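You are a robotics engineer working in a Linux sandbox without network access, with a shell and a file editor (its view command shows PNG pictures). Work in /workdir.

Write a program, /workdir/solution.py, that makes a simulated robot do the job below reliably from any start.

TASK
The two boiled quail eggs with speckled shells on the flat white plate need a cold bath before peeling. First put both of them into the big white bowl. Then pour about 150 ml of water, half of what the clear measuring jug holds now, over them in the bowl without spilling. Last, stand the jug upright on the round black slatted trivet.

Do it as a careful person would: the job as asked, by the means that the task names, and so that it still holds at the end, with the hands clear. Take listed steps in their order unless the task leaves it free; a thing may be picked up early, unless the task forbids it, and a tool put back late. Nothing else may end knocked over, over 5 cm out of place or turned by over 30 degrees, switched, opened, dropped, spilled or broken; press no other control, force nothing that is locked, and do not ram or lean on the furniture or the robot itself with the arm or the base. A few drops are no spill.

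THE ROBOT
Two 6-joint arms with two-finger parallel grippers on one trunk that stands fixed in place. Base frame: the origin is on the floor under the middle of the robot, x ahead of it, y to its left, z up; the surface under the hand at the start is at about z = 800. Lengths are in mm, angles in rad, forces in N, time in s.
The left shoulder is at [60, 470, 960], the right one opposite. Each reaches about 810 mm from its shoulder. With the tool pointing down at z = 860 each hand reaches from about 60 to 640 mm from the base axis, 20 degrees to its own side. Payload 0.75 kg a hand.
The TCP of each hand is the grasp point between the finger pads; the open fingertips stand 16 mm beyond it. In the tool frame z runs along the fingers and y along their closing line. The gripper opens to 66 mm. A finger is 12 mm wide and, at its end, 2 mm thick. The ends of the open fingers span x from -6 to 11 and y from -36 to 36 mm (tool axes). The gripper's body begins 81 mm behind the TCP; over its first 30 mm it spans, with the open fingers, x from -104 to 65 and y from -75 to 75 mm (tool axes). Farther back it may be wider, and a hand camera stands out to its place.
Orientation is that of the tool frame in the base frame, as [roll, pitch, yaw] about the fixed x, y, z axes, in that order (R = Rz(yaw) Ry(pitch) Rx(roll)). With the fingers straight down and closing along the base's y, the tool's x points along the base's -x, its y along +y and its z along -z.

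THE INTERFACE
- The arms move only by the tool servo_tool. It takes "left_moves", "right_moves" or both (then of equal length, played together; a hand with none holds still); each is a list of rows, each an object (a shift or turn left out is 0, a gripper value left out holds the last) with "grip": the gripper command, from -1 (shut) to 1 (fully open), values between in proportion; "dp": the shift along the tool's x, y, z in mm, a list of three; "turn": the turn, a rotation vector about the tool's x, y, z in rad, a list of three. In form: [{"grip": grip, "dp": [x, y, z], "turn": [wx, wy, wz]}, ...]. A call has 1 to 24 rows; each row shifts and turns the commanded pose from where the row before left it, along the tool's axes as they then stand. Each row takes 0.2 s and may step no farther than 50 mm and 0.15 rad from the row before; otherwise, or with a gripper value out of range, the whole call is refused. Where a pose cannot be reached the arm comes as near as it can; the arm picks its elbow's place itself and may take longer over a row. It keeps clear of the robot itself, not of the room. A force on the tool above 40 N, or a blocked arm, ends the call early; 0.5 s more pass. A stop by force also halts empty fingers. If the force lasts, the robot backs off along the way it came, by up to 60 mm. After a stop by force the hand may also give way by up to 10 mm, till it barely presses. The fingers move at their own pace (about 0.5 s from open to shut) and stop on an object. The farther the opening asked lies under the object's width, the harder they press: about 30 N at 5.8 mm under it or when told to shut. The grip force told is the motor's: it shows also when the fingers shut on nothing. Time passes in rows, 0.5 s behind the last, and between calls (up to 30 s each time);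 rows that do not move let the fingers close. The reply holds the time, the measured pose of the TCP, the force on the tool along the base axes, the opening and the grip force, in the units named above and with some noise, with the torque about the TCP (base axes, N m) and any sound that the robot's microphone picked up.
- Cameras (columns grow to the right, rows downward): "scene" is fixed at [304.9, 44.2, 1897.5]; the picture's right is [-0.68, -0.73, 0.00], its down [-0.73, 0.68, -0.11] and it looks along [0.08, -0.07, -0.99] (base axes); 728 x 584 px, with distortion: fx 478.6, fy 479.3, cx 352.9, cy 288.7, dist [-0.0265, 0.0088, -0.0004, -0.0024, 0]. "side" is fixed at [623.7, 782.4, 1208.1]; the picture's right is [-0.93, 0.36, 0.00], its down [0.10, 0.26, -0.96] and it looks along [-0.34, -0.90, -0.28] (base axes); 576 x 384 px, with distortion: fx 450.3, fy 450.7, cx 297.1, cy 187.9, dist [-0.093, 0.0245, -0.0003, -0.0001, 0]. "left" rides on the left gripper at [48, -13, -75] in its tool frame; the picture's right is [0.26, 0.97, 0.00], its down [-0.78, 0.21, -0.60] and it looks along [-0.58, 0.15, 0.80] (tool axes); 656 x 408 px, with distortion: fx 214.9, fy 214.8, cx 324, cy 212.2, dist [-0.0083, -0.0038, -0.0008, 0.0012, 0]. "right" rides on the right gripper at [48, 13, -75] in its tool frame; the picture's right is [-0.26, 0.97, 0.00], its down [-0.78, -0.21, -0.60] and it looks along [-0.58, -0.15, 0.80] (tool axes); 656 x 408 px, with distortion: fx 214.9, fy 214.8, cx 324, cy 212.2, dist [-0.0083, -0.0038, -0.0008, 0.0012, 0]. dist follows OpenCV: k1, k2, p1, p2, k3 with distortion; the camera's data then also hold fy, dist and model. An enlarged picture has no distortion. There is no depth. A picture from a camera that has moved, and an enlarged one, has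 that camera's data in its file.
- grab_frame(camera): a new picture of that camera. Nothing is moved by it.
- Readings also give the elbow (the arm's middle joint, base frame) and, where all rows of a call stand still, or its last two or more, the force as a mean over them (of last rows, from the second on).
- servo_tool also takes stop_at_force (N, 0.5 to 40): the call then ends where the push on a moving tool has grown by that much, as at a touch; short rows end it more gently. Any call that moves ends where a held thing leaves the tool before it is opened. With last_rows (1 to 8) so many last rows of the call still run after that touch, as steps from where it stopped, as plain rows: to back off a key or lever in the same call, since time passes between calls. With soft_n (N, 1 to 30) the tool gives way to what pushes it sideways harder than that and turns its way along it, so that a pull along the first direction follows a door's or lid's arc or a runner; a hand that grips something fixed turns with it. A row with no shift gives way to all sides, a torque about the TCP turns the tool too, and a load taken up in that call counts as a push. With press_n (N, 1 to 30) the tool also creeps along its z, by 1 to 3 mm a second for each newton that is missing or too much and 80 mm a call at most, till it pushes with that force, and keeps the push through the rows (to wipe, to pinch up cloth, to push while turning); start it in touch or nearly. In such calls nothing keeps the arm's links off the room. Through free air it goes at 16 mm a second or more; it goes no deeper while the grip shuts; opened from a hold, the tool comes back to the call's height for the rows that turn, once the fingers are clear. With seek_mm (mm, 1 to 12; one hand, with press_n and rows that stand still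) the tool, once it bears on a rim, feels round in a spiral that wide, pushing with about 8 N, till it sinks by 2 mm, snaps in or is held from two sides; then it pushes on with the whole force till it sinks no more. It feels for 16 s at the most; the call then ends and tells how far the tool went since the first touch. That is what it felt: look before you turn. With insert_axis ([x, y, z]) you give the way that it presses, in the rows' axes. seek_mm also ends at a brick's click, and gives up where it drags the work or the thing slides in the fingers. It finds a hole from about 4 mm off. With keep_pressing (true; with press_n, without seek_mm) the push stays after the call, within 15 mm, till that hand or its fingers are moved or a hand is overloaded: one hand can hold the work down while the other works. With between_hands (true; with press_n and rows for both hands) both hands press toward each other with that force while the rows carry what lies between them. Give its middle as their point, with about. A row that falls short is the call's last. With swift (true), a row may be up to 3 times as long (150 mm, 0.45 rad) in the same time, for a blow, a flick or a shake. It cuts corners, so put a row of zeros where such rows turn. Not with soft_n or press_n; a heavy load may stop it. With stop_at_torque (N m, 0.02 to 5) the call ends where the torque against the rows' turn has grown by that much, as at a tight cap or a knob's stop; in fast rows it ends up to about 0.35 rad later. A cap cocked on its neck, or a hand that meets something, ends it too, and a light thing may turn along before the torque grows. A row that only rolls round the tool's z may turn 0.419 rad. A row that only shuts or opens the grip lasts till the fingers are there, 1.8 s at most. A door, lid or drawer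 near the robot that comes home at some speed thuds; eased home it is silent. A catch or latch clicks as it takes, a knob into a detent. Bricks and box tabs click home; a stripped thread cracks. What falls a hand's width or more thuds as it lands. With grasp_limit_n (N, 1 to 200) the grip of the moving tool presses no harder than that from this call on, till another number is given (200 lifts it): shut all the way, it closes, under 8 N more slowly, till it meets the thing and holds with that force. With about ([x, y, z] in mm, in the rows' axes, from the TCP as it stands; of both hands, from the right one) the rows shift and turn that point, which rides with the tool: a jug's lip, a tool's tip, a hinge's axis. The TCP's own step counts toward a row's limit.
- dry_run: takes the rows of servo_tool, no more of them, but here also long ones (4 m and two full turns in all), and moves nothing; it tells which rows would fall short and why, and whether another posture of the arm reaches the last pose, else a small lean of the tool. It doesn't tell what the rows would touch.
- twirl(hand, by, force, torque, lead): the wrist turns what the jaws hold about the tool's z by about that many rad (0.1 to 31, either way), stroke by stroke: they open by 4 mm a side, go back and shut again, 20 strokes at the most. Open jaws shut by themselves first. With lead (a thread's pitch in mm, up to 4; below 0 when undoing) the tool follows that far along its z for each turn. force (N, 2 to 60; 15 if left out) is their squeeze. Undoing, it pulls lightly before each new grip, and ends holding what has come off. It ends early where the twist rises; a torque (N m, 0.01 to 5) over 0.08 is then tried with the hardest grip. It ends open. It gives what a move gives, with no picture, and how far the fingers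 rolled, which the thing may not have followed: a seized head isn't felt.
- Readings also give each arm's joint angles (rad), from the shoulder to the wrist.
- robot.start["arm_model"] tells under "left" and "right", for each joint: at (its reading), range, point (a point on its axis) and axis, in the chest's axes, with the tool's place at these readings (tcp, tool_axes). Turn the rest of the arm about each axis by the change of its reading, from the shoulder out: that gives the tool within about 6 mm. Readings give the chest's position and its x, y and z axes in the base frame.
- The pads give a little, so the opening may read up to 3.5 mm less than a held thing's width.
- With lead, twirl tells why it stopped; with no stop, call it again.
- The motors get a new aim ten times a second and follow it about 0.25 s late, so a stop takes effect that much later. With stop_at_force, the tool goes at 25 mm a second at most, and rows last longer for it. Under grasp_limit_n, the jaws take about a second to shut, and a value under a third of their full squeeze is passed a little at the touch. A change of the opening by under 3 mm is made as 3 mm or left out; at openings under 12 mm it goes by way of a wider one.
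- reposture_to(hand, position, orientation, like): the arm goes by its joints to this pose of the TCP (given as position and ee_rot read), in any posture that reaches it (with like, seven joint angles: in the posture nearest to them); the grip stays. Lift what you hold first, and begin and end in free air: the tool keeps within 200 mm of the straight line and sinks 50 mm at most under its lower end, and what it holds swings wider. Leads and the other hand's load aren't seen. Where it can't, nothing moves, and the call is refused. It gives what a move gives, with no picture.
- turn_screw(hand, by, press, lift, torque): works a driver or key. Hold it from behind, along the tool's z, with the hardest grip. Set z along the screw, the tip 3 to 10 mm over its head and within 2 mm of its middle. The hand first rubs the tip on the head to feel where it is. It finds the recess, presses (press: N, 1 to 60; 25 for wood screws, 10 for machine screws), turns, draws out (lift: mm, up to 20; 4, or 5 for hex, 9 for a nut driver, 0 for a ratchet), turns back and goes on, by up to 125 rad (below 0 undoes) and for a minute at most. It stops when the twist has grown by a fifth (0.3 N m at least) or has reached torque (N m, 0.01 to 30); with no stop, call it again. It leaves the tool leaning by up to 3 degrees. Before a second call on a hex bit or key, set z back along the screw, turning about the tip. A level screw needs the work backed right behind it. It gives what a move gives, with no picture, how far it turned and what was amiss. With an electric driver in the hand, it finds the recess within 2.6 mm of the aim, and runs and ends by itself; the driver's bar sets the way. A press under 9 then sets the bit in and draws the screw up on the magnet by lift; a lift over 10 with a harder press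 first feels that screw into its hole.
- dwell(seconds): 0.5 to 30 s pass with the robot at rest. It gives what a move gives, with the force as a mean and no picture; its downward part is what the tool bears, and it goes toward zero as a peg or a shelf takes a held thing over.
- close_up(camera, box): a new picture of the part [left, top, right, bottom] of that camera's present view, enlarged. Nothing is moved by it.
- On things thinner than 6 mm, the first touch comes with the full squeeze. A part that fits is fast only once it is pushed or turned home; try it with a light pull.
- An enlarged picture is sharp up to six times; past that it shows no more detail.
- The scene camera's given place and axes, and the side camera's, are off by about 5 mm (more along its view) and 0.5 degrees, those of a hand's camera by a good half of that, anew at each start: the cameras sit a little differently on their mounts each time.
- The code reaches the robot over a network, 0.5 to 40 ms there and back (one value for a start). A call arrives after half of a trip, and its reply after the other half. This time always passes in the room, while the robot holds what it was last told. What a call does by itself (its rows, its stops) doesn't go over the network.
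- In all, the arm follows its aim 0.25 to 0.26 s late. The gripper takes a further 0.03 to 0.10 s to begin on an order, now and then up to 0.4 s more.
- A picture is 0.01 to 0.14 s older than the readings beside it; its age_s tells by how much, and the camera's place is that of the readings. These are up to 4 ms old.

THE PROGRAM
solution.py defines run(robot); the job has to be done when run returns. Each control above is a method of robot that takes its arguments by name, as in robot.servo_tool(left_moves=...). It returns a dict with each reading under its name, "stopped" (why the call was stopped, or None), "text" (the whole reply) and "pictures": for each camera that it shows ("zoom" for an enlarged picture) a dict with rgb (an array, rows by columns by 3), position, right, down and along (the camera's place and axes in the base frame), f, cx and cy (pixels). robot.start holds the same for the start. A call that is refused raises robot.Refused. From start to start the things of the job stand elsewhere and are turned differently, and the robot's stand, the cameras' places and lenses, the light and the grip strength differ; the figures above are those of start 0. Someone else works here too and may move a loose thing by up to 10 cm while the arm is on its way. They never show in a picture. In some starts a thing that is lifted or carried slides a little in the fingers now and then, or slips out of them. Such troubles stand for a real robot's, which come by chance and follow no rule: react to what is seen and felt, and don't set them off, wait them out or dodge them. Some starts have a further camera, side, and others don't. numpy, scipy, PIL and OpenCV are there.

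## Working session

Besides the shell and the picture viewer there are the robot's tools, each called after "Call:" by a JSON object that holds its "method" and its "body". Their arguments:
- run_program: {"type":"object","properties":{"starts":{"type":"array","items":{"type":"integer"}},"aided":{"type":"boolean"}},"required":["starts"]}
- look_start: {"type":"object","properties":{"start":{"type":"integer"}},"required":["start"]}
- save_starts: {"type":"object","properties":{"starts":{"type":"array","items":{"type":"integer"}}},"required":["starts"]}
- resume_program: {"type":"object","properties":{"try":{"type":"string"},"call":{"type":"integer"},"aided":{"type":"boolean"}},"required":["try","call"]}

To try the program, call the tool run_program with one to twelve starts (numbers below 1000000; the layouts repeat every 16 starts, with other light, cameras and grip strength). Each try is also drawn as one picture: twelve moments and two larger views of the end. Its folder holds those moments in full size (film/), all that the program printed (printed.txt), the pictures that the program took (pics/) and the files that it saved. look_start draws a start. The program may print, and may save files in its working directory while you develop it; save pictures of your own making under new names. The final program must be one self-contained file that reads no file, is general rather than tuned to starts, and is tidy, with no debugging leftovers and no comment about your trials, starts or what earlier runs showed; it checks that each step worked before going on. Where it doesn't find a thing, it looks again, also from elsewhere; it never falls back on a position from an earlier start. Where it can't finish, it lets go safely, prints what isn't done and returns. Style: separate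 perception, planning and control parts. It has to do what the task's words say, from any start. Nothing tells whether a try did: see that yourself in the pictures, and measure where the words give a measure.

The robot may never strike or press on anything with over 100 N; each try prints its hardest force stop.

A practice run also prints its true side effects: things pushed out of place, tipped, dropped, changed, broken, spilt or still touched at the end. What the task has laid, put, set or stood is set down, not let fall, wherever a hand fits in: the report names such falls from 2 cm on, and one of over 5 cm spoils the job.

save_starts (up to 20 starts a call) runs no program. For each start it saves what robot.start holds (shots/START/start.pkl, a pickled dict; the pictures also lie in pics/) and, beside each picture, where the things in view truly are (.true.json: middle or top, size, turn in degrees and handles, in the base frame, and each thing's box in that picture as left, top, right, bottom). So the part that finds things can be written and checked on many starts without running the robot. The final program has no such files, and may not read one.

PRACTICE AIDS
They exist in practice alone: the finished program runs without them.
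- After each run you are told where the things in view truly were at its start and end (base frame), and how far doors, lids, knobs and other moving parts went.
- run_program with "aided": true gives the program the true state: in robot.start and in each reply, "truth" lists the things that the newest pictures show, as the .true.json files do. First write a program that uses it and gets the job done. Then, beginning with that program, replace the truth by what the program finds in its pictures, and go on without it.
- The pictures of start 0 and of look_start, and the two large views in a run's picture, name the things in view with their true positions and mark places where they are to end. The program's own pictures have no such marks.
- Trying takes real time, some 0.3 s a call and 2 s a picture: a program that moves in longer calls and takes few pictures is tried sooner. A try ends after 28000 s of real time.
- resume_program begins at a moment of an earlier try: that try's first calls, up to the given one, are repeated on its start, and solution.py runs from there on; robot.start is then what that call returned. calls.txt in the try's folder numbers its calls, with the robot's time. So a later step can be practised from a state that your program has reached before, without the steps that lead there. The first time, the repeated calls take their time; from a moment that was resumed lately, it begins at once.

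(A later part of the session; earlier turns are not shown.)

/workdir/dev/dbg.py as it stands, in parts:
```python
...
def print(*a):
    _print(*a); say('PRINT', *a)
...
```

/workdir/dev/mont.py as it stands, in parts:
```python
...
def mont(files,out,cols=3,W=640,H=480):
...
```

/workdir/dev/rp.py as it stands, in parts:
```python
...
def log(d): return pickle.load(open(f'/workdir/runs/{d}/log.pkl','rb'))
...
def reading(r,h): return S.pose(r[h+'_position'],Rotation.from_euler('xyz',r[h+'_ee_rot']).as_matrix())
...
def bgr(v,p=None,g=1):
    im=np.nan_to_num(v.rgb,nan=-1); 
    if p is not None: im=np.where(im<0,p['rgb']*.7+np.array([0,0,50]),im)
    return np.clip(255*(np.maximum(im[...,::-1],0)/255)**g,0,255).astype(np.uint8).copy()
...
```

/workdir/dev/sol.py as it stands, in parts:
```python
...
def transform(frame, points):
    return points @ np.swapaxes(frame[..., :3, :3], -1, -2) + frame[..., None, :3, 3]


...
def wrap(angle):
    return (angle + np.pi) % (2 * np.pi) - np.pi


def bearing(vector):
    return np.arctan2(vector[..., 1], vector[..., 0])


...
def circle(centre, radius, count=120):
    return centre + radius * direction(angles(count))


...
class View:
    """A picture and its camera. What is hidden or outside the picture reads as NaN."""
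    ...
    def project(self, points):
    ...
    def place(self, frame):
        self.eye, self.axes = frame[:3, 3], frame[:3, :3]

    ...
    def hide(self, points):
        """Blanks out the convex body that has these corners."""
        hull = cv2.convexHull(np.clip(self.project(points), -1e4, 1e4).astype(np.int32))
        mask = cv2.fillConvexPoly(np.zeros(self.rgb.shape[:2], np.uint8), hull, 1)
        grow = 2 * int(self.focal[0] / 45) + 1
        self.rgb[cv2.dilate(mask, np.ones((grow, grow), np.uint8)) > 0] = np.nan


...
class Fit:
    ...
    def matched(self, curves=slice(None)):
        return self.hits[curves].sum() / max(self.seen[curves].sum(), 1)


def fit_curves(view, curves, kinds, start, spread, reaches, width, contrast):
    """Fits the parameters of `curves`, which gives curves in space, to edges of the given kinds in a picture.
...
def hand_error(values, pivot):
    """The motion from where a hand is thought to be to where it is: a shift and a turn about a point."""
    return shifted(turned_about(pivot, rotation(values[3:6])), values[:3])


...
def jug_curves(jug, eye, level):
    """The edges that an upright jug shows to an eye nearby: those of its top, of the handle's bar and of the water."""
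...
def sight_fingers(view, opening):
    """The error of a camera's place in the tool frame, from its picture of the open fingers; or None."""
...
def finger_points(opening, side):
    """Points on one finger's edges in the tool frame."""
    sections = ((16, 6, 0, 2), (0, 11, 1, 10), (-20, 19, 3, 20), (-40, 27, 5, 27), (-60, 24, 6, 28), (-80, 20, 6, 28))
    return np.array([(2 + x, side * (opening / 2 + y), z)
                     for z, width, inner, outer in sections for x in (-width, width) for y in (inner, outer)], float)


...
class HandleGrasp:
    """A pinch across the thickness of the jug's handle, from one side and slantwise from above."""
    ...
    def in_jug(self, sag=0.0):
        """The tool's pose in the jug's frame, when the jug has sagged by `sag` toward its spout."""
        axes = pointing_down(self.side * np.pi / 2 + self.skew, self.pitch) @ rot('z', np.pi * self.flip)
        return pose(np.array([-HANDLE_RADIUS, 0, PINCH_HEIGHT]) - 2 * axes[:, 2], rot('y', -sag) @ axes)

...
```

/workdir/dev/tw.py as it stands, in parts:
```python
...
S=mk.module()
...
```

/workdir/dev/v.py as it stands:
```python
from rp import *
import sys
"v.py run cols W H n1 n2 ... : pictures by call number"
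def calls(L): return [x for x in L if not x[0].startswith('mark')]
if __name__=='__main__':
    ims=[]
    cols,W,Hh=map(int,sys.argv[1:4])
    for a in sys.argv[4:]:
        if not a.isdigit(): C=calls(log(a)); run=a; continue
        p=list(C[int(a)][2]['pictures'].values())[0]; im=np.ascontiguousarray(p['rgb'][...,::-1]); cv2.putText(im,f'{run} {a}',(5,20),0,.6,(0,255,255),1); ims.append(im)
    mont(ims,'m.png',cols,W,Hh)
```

View /workdir/dev/m.png

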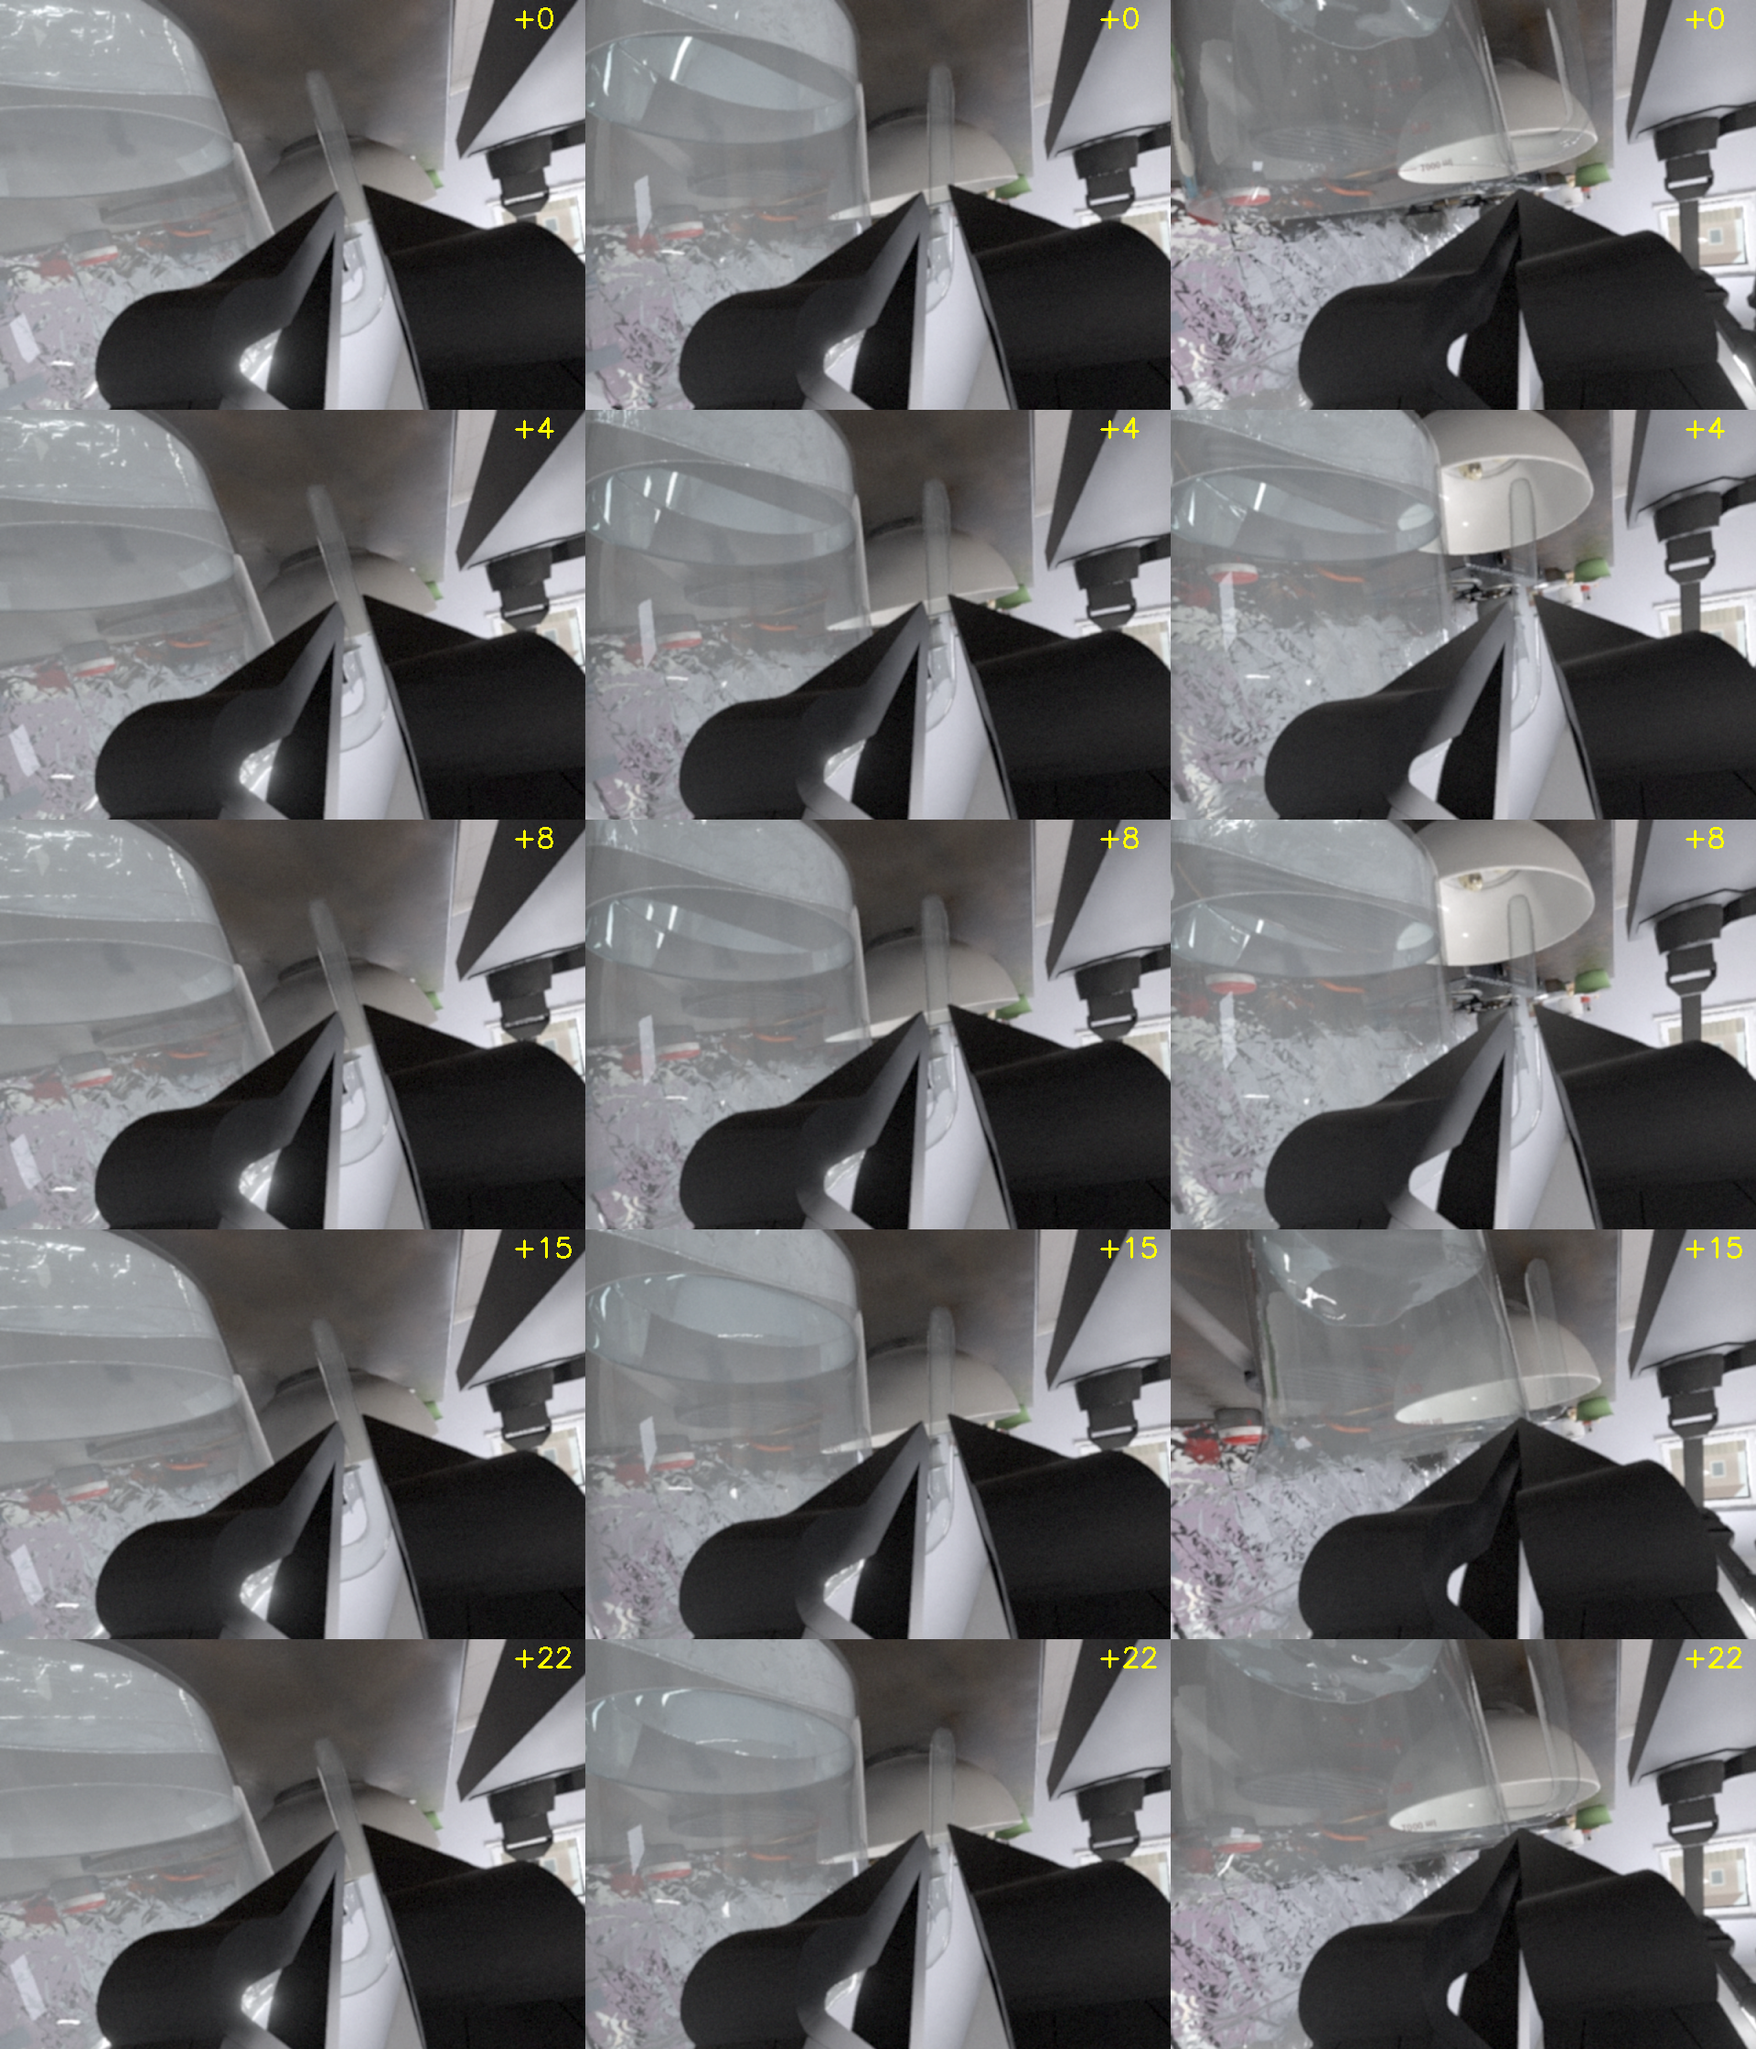

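```bash
cd /workdir/dev && cat > g1.py <<'E'
"pose of the tool in the jug's frame from a hand picture"
from v import *
import json,glob,itertools
def load(f):
    j=json.load(open(f[:-4]+'.json')); j['rgb']=cv2.imread(f)[...,::-1]; return j
def seat_of(run,hand):
    L=log(run); st=L[0][2]; seat=np.linalg.inv(reading(st,hand))@S.View(st['pictures'][hand]).frame; last=st
    for n,kw,r in L:
        if 'left_position' in r: last=r
        if n=='grab_frame' and kw['camera']==hand:
            v=S.View(r['pictures'][hand]); v.place(seat); m=S.sight_fingers(v,last[hand+'_grip_width'])
            return seat if m is None else m@seat
def fit(p,seat,grasp,opening,level=44.5,wide=1.):
    tool=grasp.in_jug(); v=S.View(p); v.place(tool@seat)
    for s in (-1,1): v.hide(S.transform(tool,S.finger_points(opening,s)[:-4]))
    piv=tool[:3,3]
    def curves(x): return S.jug_curves(np.linalg.inv(S.hand_error(x,piv)),v.eye,x[6])
    st=[np.r_[tool[:3,2]*d+[0,0,z],tool[:3,:3]@[a,b,0],level] for d in (-10,-3,4) for z in (-5,5) for a in (-.05,0,.05) for b in (-.04,.04)]
    fits=[S.fit_curves(v,curves,S.JUG_KINDS,s,(4,4,4,.04,.04,.04,2),(5,3,2,2),.8,.03) for s in st]
    f=max(fits,key=lambda f:f.hits.sum()+f.hits[1:6].sum()); T=S.hand_error(f.values,piv)@tool
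    im=cv2.resize(bgr(S.View(p),g=.7),None,fx=1.5,fy=1.5,interpolation=cv2.INTER_CUBIC)
    for cu in curves(f.values):
        for q in v.project(cu): cv2.circle(im,tuple(np.clip(q*1.5+.25,-9,9999).round().astype(int)),2,(0,255,0),-1)
    return T,f,im[:560]
def tell(T,grasp):
    z=T[:3,2]; return f"tcp {(T[:3,3]-[-S.HANDLE_RADIUS,0,0]).round(1)} pitch {np.arccos(-z[2]):.2f} skew {S.wrap(S.bearing(z)-grasp.side*np.pi/2):.2f} roll {T[2,1]:.2f}"
if __name__=='__main__':
    ims=[]
    for r,src,g,k in (('040_start332','037_start332',(1.08,.12),-1),('046_start332','037_start332',(1.08,.12),-3),('048_start332','037_start332',(1.08,.12),-3),('041_start332','037_start332',(.96,0),-1),('042_start231','036_start231',(.87,0),-1),('043_start231','037_start231',(.87,0),-1)):
        grasp=S.HandleGrasp('right',1,*g,False); f=sorted(glob.glob(f'/workdir/runs/{r}/pics/*_right.png'))[k]
        T,ft,im=fit(load(f),seat_of(src,'right'),grasp,9.5); print(r,f'{ft.matched():.2f}',tell(T,grasp),'| meant',tell(grasp.in_jug(),grasp),flush=True); ims.append(im)
    mont(ims,'m.png',2,984,560)
E
python g1.py
```

```text
040_start332 0.76 tcp [  1.1 -10.8  91.8] pitch 1.07 skew 0.13 roll 0.01 | meant tcp [ 0.2 -1.8 88.9] pitch 1.08 skew 0.12 roll 0.00
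046_start332 0.77 tcp [  1.6 -10.3  89.9] pitch 1.07 skew 0.12 roll 0.02 | meant tcp [ 0.2 -1.8 88.9] pitch 1.08 skew 0.12 roll 0.00
048_start332 0.71 tcp [ 2.  -3.2 78.3] pitch 1.06 skew 0.08 roll -0.00 | meant tcp [ 0.2 -1.8 88.9] pitch 1.08 skew 0.12 roll 0.00
041_start332 0.80 tcp [ 2.1  5.3 85.8] pitch 0.96 skew -0.08 roll -0.04 | meant tcp [ 0.  -1.6 89.1] pitch 0.96 skew 0.00 roll 0.00
042_start231 0.64 tcp [  2.2 -11.2  93.6] pitch 0.85 skew 0.08 roll 0.03 | meant tcp [ 0.  -1.5 89.3] pitch 0.87 skew 0.00 roll 0.00
043_start231 0.68 tcp [  0.2 -12.6  98.2] pitch 0.85 skew 0.03 roll 0.02 | meant tcp [ 0.  -1.5 89.3] pitch 0.87 skew 0.00 roll 0.00
```

View /workdir/dev/m.png

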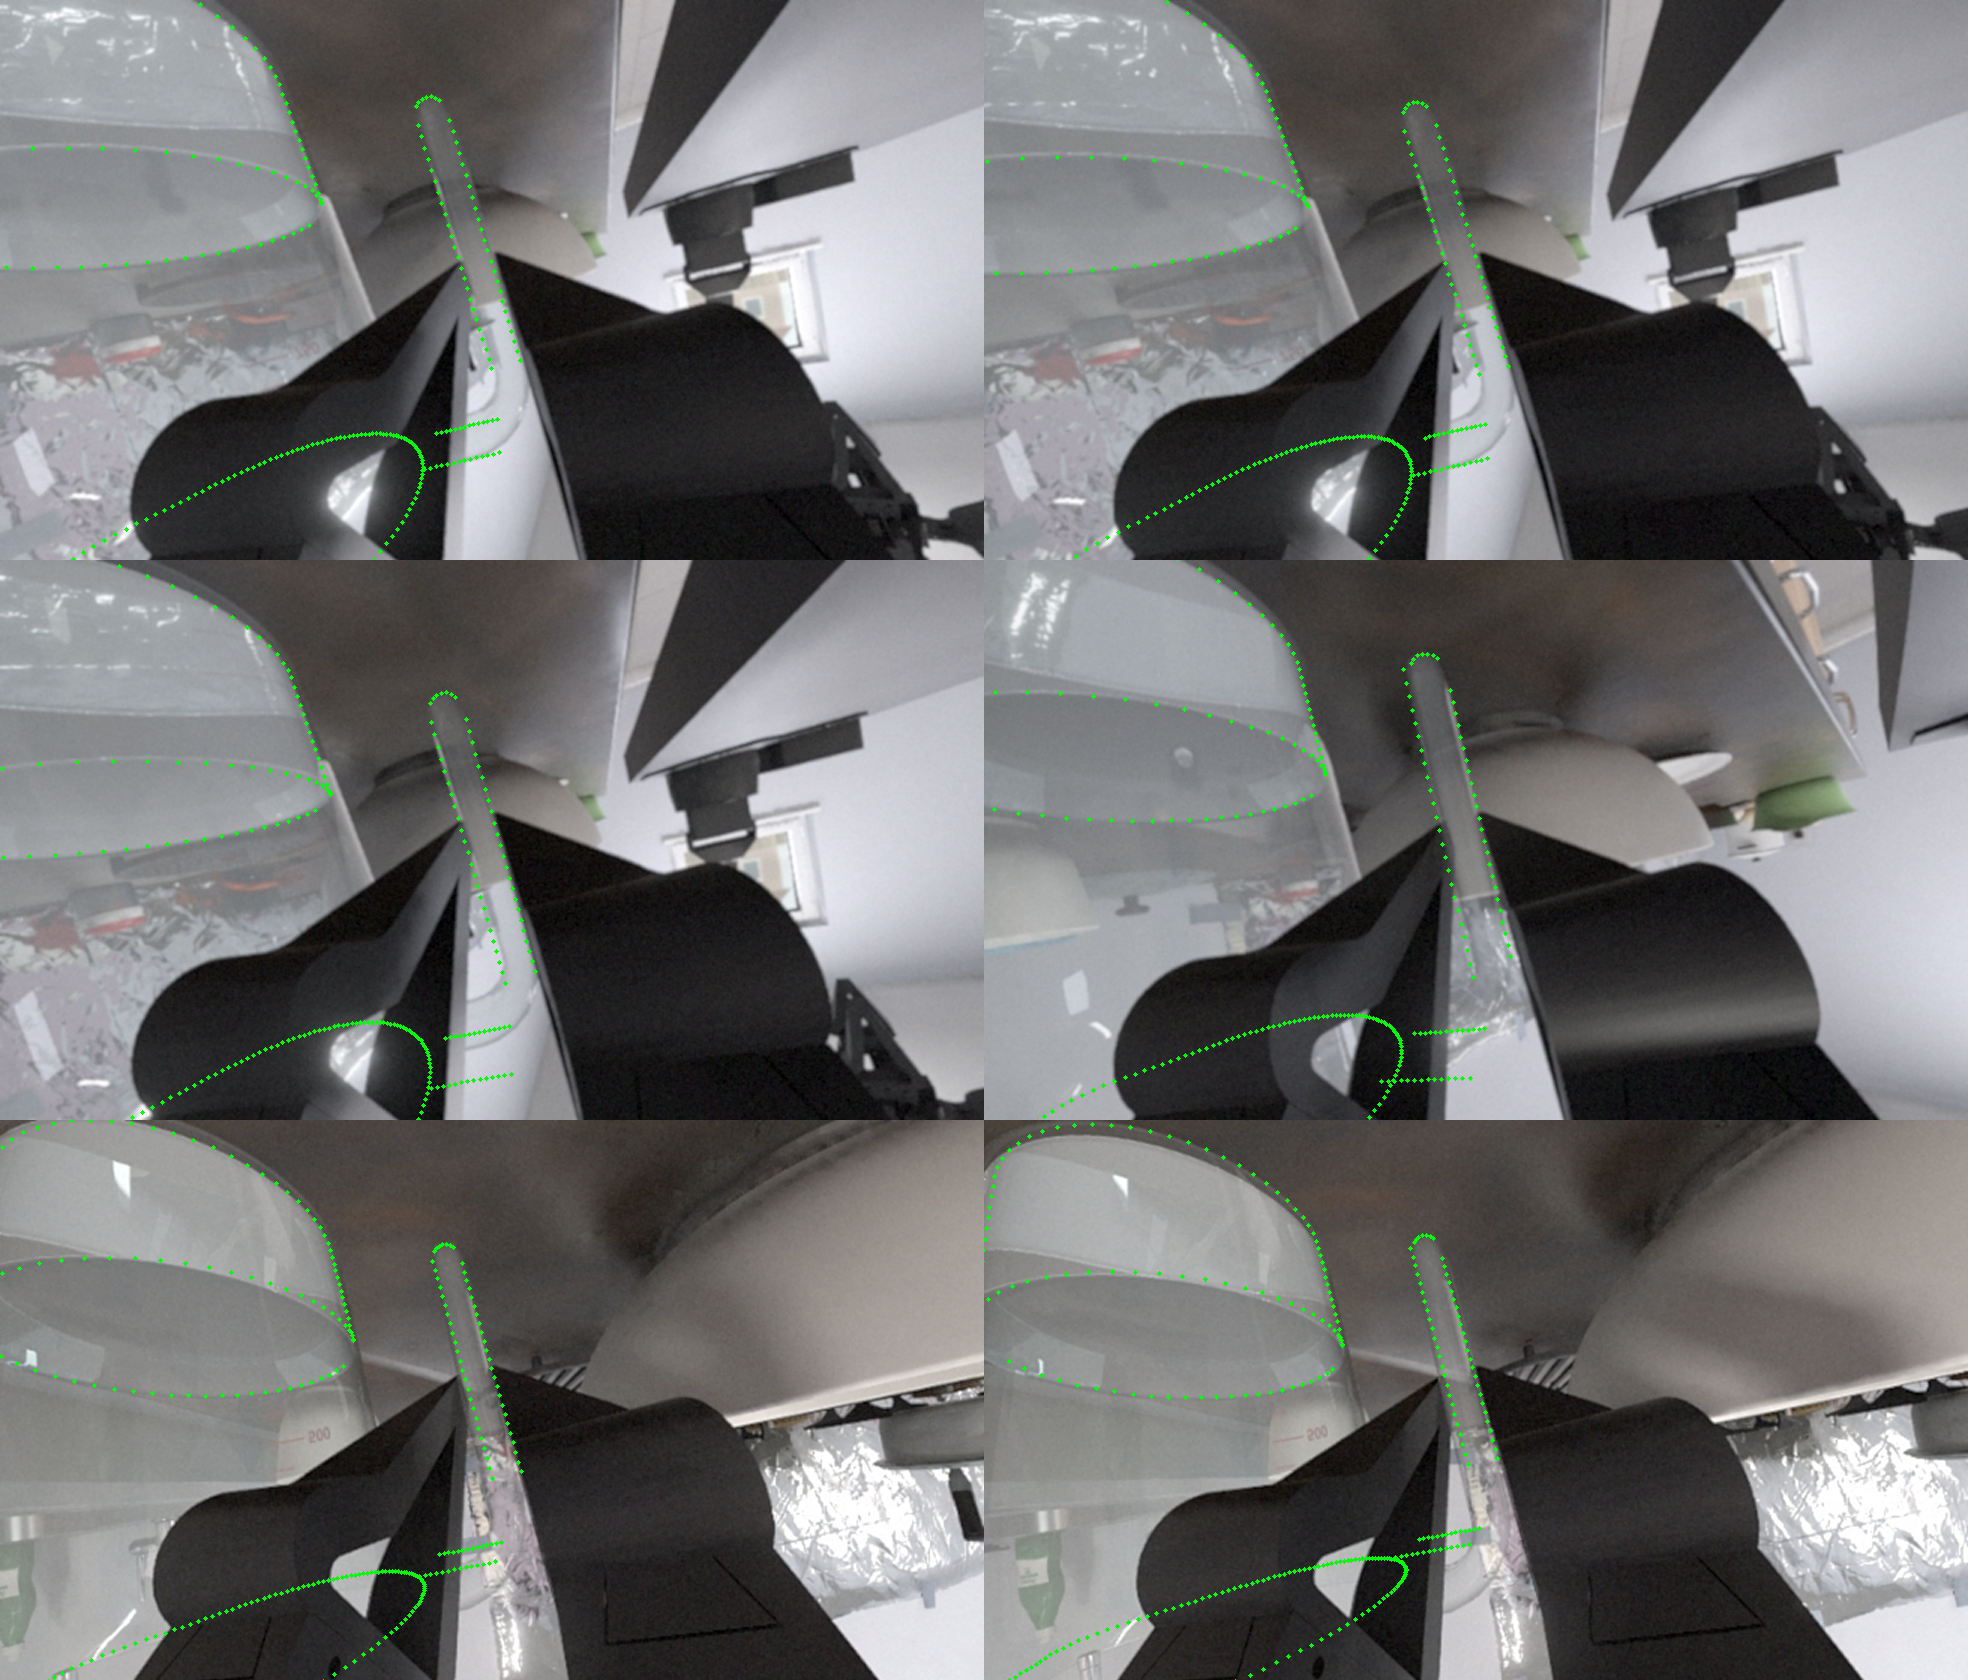

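```bash
cd /workdir/dev && cat dbg.py res.py; cat t4.py; cat > g2.py <<'E'
from v import *
def pts(opening):
    sec=np.array(((16, 6, 0, 2), (0, 11, 1, 10), (-20, 19, 3, 20), (-40, 27, 5, 27), (-60, 24, 6, 28), (-80, 20, 6, 28)),float)
    zs=np.arange(16,-80,-2.); out=[]
    for z in zs:
        w,i,o=[np.interp(-z,-sec[:,0],sec[:,k]) for k in (1,2,3)]
        for s in (-1,1):
            for x in np.linspace(-w,w,7):
                for y in np.linspace(i,o,4): out.append((2+x,s*(opening/2+y),z))
    return np.array(out)
def gaps(tcp,pitch,skew,opening,flip=False):
    T=S.HandleGrasp('right',1,pitch,skew,flip).in_jug(); T[:3,3]=np.array(tcp)+[-S.HANDLE_RADIUS,0,0]
    p=S.transform(T,pts(opening)); r=np.hypot(p[:,0],p[:,1])-np.interp(p[:,2],[0,144],[49,58.65]); wall=np.hypot(np.maximum(r,0),np.maximum(p[:,2]-144,0))+np.minimum(r,0)*(p[:,2]<144)
    q=p[(p[:,0]>-88)&(p[:,0]<-57)]; arm=(np.hypot(q[:,1]/11,(q[:,2]-130)/5)-1)*7
    return wall.min().round(1),arm.min().round(1)
if __name__=='__main__':
    for n,a in (('040',((1.1,-10.8,91.8),1.07,.13)),('046',((1.6,-10.3,89.9),1.07,.12)),('041',((2.1,5.3,85.8),.96,-.08)),('042',((2.2,-11.2,93.6),.85,.08)),('043',((.2,-12.6,98.2),.85,.03))): print(n,gaps(*a,28),gaps(*a,10))
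    for h in (89,82,75):
      for y in (-2,4):
        for pitch in (.87,.96,1.08):
            print(h,y,pitch,*[f'{o}/{sk}: {tuple(map(float,gaps((0,y,h),pitch,sk,o)))}' for o in (28,17) for sk in (0,.12)])
E
python g2.py
```

```text
import pickle, traceback, time as _time
np.set_printoptions(precision=2, suppress=True, linewidth=200)
LOG = []; LINES = []
_print = print
def say(*a):
    LINES.append(f'[{sum(not n.startswith("mark") for n, _, _ in LOG) - 1}] ' + ' '.join(str(x) for x in a))
def print(*a):
    _print(*a); say('PRINT', *a)
class Spy:
    def __init__(s, robot):
        s._r = robot; s.start = robot.start; s.Refused = robot.Refused; s.n = 0
        LOG.append(('start', {}, robot.start))
    def __getattr__(s, name):
        f = getattr(s._r, name)
        def call(**kw):
            r = f(**kw); s.n += 1
            LOG.append((name, kw, r))
            if r.get('stopped'): say('   STOP', r['stopped'])
            for l in r.get('text', '').split('\n'):
                if any(k in l for k in ('short', 'sound', 'out of reach')): say('   TEXT', l[:200])
            return r
        return call
def plain(v):
    if hasattr(v, '__dataclass_fields__'): return {a: plain(b) for a, b in vars(v).items()}
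    if isinstance(v, list): return [plain(x) for x in v]
    return v
def mark(tag, **kw): LOG.append(('mark:' + tag, {k: plain(v) for k, v in kw.items()}, {}))
def dump():
    pickle.dump(LOG, open('log.pkl', 'wb')); open('trace.txt', 'w').write('\n'.join(LINES) + '\n')
def true(name):
    return [t for t in LOG[[i for i, x in enumerate(LOG) if not x[0].startswith('mark')][-1]][2].get('truth', []) if name in t['name']]
def traced(cls, name, after=None, before=None):
    f = getattr(cls, name)
    def g(self, *a, **k):
        if before: before(self, *a, **k)
        r = f(self, *a, **k)
        if after: after(self, r, *a, **k)
        return r
    setattr(cls, name, g)
def e6(v): return f'{v[:3].round(1)} {np.degrees(v[3:]).round(1)}'
def legs(found):
    c, l = found
    if l is None: return 'NONE'
    if isinstance(l, Turn): return f'{c:.2f} TURN {l.hand} {len(l.way) * 5 - 5} to {np.degrees(bearing(l.rest[:3, 0])):.0f} at {l.way[0][:3, 3].round()}'
    return f'{c:.2f} {l.grasp} pour {None if l.heading is None else round(np.degrees(l.heading))} rest {l.rest[:3, 3].round()} {np.degrees(bearing(l.rest[:3, 0])):.0f} h {l.height}'
def jugs(arm):
    t = true('jug'); g = getattr(arm, 'grasp', None)
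    if not t or g is None or not arm.holds_handle(): return ''
    j = arm.pose @ np.linalg.inv(g.in_jug(SAG)); t = t[0]
    return f'| jug off {(np.array(t["centre"]) - transform(j, np.array([-15, 0, 72.]))[0]).round()} tilt true {t.get("tilt")} bel {np.degrees(np.arccos(j[2, 2])):.1f} dyaw {np.degrees(wrap(np.radians(t["yaw"]) + np.pi - bearing(j[:3, 0]))):.0f}'
traced(Arm, 'correct', lambda s, r, *a: say('  error', s.hand, e6(s.error), 'at', s.tcp.round()))
traced(Arm, 'reach', lambda s, r, goal, *a, **k: say('  reach', goal[:3, 3].round(), 'miss', e6(s.miss(goal)), 'lag', s.lag[:3].round(), 'w', s.opening))
traced(Arm, 'check_seat', lambda s, r: say('  seat', s.hand, s.seat_is_checked, (s.seat[:3, 3]-(48.3, 12.7*(1 if s.hand=='right' else -1), -74.6)).round(1)))
traced(Arm, 'close', lambda s, r, *a: say('  closed', s.opening))
traced(Arm, 'sight_dish', lambda s, r, c, rad: mark('dish', centre=c, radius=rad, ok=r, hand=s.hand))
traced(Job, 'egg_seen', lambda s, r, view, egg, within: say('  egg shift', (r.centre-egg.centre).round(1), round(np.degrees(wrap(2*(r.yaw-egg.yaw))/2))))
traced(Job, 'survey', lambda s, r: (mark('survey', world=s.world), say('SURVEY bowl', s.world.bowl.round(), 'plate', s.world.plate.round(), 'trivet', s.world.trivet.round(), 'jug', s.world.jug[:3, 3].round(), round(np.degrees(bearing(s.world.jug[:3, 0]))), 'eggs', [e.centre[:2].round() for e in s.world.eggs], 'cups', len(s.world.cups))))
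traced(Job, 'pick_egg', before=lambda s, arm, egg, h, p: say('PICK', arm.hand, egg.centre.round(), round(h, 2), p))
traced(Job, 'see_jug', lambda s, r, arm, afresh: say('  content', round(s.content)), lambda s, arm, afresh: mark('jug', world=s.world, afresh=afresh, error=arm.error, hand=arm.hand))
traced(Job, 'measure_water', lambda s, r: say('  water', round(s.poured), *[jugs(a) for a in s.arms.values()]), lambda s: mark('water', bowl=s.world.bowl))
traced(Job, 'bowl_has_moved', lambda s, r: say('  bowl moved', r))
traced(Job, 'follow_up', lambda s, r: say('  follow_up', r, *[jugs(a) for a in s.arms.values()]), lambda s: mark('follow', world=s.world))
traced(Job, 'let_go', before=lambda s, arm, j: say('  let go at', j[:3, 3].round(), 'lag', arm.lag[:3].round(), jugs(arm)))
traced(Job, 'see_held_foot', lambda s, r, arm: say('  foot', e6(arm.error), jugs(arm)), lambda s, arm: (say('  before', e6(arm.error)), mark('held', jug=arm.jug)))
traced(Job, 'see_held_rim', lambda s, r, arm: say('  held', e6(arm.error), jugs(arm)), lambda s, arm: (say('  before', e6(arm.error)), mark('held', jug=arm.jug)))
traced(JugPlanner, 'plan', lambda s, r, *a: say('PLAN', legs(r)))
traced(JugPlanner, 'plan_on', lambda s, r, *a: say('PLAN ON', legs(r)))
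_run = run
def run(robot):
    try: _run(Spy(robot))
    except Exception:
        traceback.print_exc(); say(traceback.format_exc())
    dump()

_run2 = run
def run(robot):
    "for resuming: makes a full start out of a dwell and fresh pictures"
    start = dict(robot.dwell(seconds=0.5)); start['pictures'] = {}
    for c in ('scene', 'left', 'right'): start['pictures'].update(robot.grab_frame(camera=c)['pictures'])
    class R:
        def __getattr__(s, n): return getattr(robot, n)
    r = R(); r.start = start
    _run2(r)
from tw import *
import time,sys
for i in map(int,sys.argv[1:]):
    w,eye=world(i); t=time.time(); c,l=S.JugPlanner(w,eye,S.SHOULDER_STRENGTH).plan(True)
    print(i,show(c,l,w),round(time.time()-t,1),flush=True)
    if l is not None and l.rest[2,3]<810:
        print('     moved',(l.rest[:3,3]-w.jug[:3,3]).round()); w.jug=l.rest; t=time.time(); c,l=S.JugPlanner(w,eye,S.SHOULDER_STRENGTH).plan(l.heading is None); print('     then',show(c,l,w),round(time.time()-t,1))
040 (np.float64(-0.5), np.float64(9.2)) (np.float64(7.9), np.float64(9.4))
046 (np.float64(-0.7), np.float64(10.0)) (np.float64(7.7), np.float64(10.2))
041 (np.float64(-2.1), np.float64(2.3)) (np.float64(6.4), np.float64(1.8))
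042 (np.float64(-3.5), np.float64(4.1)) (np.float64(5.1), np.float64(4.2))
043 (np.float64(-0.0), np.float64(4.3)) (np.float64(8.3), np.float64(4.5))
89 -2 0.87 28/0: (-1.9, 1.9) 28/0.12: (-4.6, -0.5) 17/0: (3.4, 1.9) 17/0.12: (0.9, -0.5)
89 -2 0.96 28/0: (-0.5, 4.5) 28/0.12: (-3.9, 2.1) 17/0: (4.7, 4.5) 17/0.12: (1.5, 2.0)
89 -2 1.08 28/0: (1.6, 8.2) 28/0.12: (-2.7, 5.8) 17/0: (6.7, 8.2) 17/0.12: (2.6, 5.7)
89 4 0.87 28/0: (-3.4, -1.6) 28/0.12: (-5.9, -4.2) 17/0: (2.0, -1.6) 17/0.12: (-0.4, -4.3)
89 4 0.96 28/0: (-2.4, 0.9) 28/0.12: (-5.4, -1.6) 17/0: (3.0, 0.9) 17/0.12: (0.1, -1.7)
89 4 1.08 28/0: (-0.7, 4.7) 28/0.12: (-4.6, 2.2) 17/0: (4.5, 4.7) 17/0.12: (0.8, 2.1)
82 -2 0.87 28/0: (-1.4, 4.3) 28/0.12: (-4.1, 2.0) 17/0: (3.8, 4.3) 17/0.12: (1.4, 1.8)
82 -2 0.96 28/0: (-0.0, 7.5) 28/0.12: (-3.5, 5.2) 17/0: (5.1, 7.5) 17/0.12: (2.0, 5.1)
82 -2 1.08 28/0: (2.1, 12.0) 28/0.12: (-2.2, 9.8) 17/0: (7.1, 12.0) 17/0.12: (3.1, 10.1)
82 4 0.87 28/0: (-2.9, 0.9) 28/0.12: (-5.4, -1.2) 17/0: (2.5, 0.9) 17/0.12: (0.1, -1.3)
82 4 0.96 28/0: (-1.9, 4.2) 28/0.12: (-4.9, 2.2) 17/0: (3.4, 4.2) 17/0.12: (0.6, 2.1)
82 4 1.08 28/0: (-0.2, 8.9) 28/0.12: (-4.2, 6.9) 17/0: (5.0, 8.9) 17/0.12: (1.3, 7.2)
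75 -2 0.87 28/0: (-1.0, 9.8) 28/0.12: (-3.6, 7.7) 17/0: (4.3, 9.8) 17/0.12: (1.8, 7.9)
75 -2 0.96 28/0: (0.4, 13.5) 28/0.12: (-3.0, 11.5) 17/0: (5.6, 13.5) 17/0.12: (2.4, 11.9)
75 -2 1.08 28/0: (2.6, 18.5) 28/0.12: (-1.8, 16.9) 17/0: (7.6, 18.5) 17/0.12: (3.6, 17.1)
75 4 0.87 28/0: (-2.4, 6.7) 28/0.12: (-4.9, 4.6) 17/0: (3.0, 6.7) 17/0.12: (0.5, 4.9)
75 4 0.96 28/0: (-1.4, 10.7) 28/0.12: (-4.4, 8.7) 17/0: (3.9, 10.7) 17/0.12: (1.1, 9.0)
75 4 1.08 28/0: (0.3, 16.2) 28/0.12: (-3.7, 14.5) 17/0: (5.5, 16.2) 17/0.12: (1.8, 14.8)
```

```bash
cd /workdir/dev; ls; wc -l src/*.py; cat src/00_head.py
```

```text
a.txt
b.txt
base.py
cm.py
d1.py
d2.py
d3.py
dbg.py
dips.py
e1.py
ed.py
edit1.py
edit2.py
edit3.py
edit4.py
edit5.py
edit6.py
ex1.py
fake.py
force_relay.py
fs.py
g1.py
g2.py
gs.py
h1.py
h2.py
h3.py
handerr.py
j1.py
j10.py
j11.py
j12.py
j13.py
j14.py
j15.py
j16.py
j17.py
j18.py
j19.py
j2.py
j20.py
j21.py
j22.py
j23.py
j3.py
j4.py
j5.py
j6.py
j7.py
j8.py
j9.py
lagstat.py
ld.py
lg.py
m.png
m1.png
mk.py
mkx.py
mont.py
mount.pkl
mount2.pkl
mt1.py
mt2.py
mt3.py
mt4.py
mt5.py
mt6.py
mt7.py
mt8.py
mt9.py
o1.txt
o2.txt
ov.py
ov0.png
ov1.png
ov2.png
ov2.py
ov3.png
overlay.py
ovs0.png
ovs1.png
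rect.py
rect2.py
res.py
rim0.pkl
rim0.py
rp.py
sh.py
sol.py
src
src_old1
src_old2
src_old3
src_old4
src_old5
src_old6
src_old7
src_old8
t1.py
t10.py
t11.py
t12.py
t13.py
t14.py
t15.py
t16.py
t17.py
t18.py
t19.py
t2.py
t20.py
t21.py
t22.py
t3.py
t4.py
t5.py
t6.py
t7.py
t8.py
t9.py
tr.sh
truth.pkl
tt.py
tw.py
v.py
w1.py
w2.py
w3.py
water0.py
x1.py
x2.py
x3.py
x4.py
xdeep.py
xh.py
xm.py
   55 src/00_head.py
  166 src/10_geometry.py
  510 src/20_perception.py
  581 src/30_planning.py
  654 src/40_control.py
 1966 total
"""Put two quail eggs into a bowl, pour half of a jug of water over them, stand the jug on a trivet.

Parts: geometry, perception, planning, control. Lengths are in mm, angles in rad, volumes in ml.
Poses are 4 x 4 matrices in the base frame.
"""
import itertools
from collections import Counter
from contextlib import contextmanager, suppress
from dataclasses import dataclass, field, replace
from functools import cache

import cv2
import numpy as np
from scipy.ndimage import correlate1d, map_coordinates
from scipy.optimize import least_squares
from scipy.spatial.transform import Rotation

# Sizes of the things. The jug's frame has its origin under the jug's axis and x toward the spout.
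COUNTER = 800.0
PLATE_RADIUS, PLATE_RIM, PLATE_FLOOR = 99.3, 818.5, 805.5
BOWL_RADIUS, BOWL_RIM, BOWL_FLOOR = 124.0, 898.5, 807.5
CUP_RADIUS, CUP_RIM = 47.5, 874.0
TRIVET_RADIUS, TRIVET_TOP, SLAT_PITCH = 90.0, 818.0, 21.0
EGG_COUNT, EGG_LENGTH, EGG_WIDTH = 2, 34.0, 27.0
JUG_RADIUS, JUG_BASE_RADIUS, JUG_HEIGHT, SPOUT_LENGTH = 58.65, 49.0, 144.0, 11.55
HANDLE_RADIUS, HANDLE_THICKNESS, HANDLE_WIDTH, HANDLE_END = 94.6, 9.0, 27.0, 30.0
HANDLE_TOP, HANDLE_TOP_WIDTH, PINCH_HEIGHT = 132.0, 22.0, 88.0
LIP = np.array([JUG_RADIUS + SPOUT_LENGTH, 0.0, JUG_HEIGHT])

# Outlines seen from above, as (distance from the axis, height).
PLATE_PROFILE = [(0, PLATE_FLOOR), (62, PLATE_FLOOR), (76, 812), (97, 820), (100, 820), (101, COUNTER)]
BOWL_PROFILE = [(0, BOWL_FLOOR), (52, BOWL_FLOOR), (73, 825), (100, 857), (121, 900), (125, 900), (126, COUNTER)]

# The sink unit and the stove as blocks: (middle, from midway between the dishes; half width; top).
FITTINGS = [((293, -835, 0), 300, 862), ((516, 428, 0), 356, 915)]

# Water: the jug's inside, and what the bowl holds with two eggs in it, as (radius of the calm water's edge, volume).
# Rippled water has no meniscus, so its edge looks narrower.
JUG_FLOOR, JUG_FLOOR_RADIUS, JUG_TAPER = 4.0, 47.35, 0.065
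BOWL_CONTENT, MENISCUS = [(54, 25), (60, 62), (64.2, 91), (70, 136), (75.4, 184), (86, 300)], 5.0
PORTION = 150.0
JUG_WEIGHT = {'full': 4.5, 'half': 3.0}  # N

# The robot.
SHOULDERS = {'left': np.array([60.0, 470.0, 960.0]), 'right': np.array([60.0, -470.0, 960.0])}
OTHER_HAND = {'left': 'right', 'right': 'left'}
UPPER_ARM, FOREARM, HAND_LENGTH, ELBOW_BEND = 305.9, 300.0, 199.8, 0.1968
FULL_REACH, EASY_REACH = 599.0, 582.0  # from the shoulder to the wrist
ARM_WEIGHTS = (8.4, 8.3, 3.8)  # N, lumped at the elbow, the wrist and the TCP
SHOULDER_STRENGTH = 10.1  # N m, the load that a shoulder lifts with ease
STAND_FRONT, STAND_TOP = 205.0, 840.0
FULL_OPENING = 66.0
UP = np.array([0.0, 0.0, 1.0])
```

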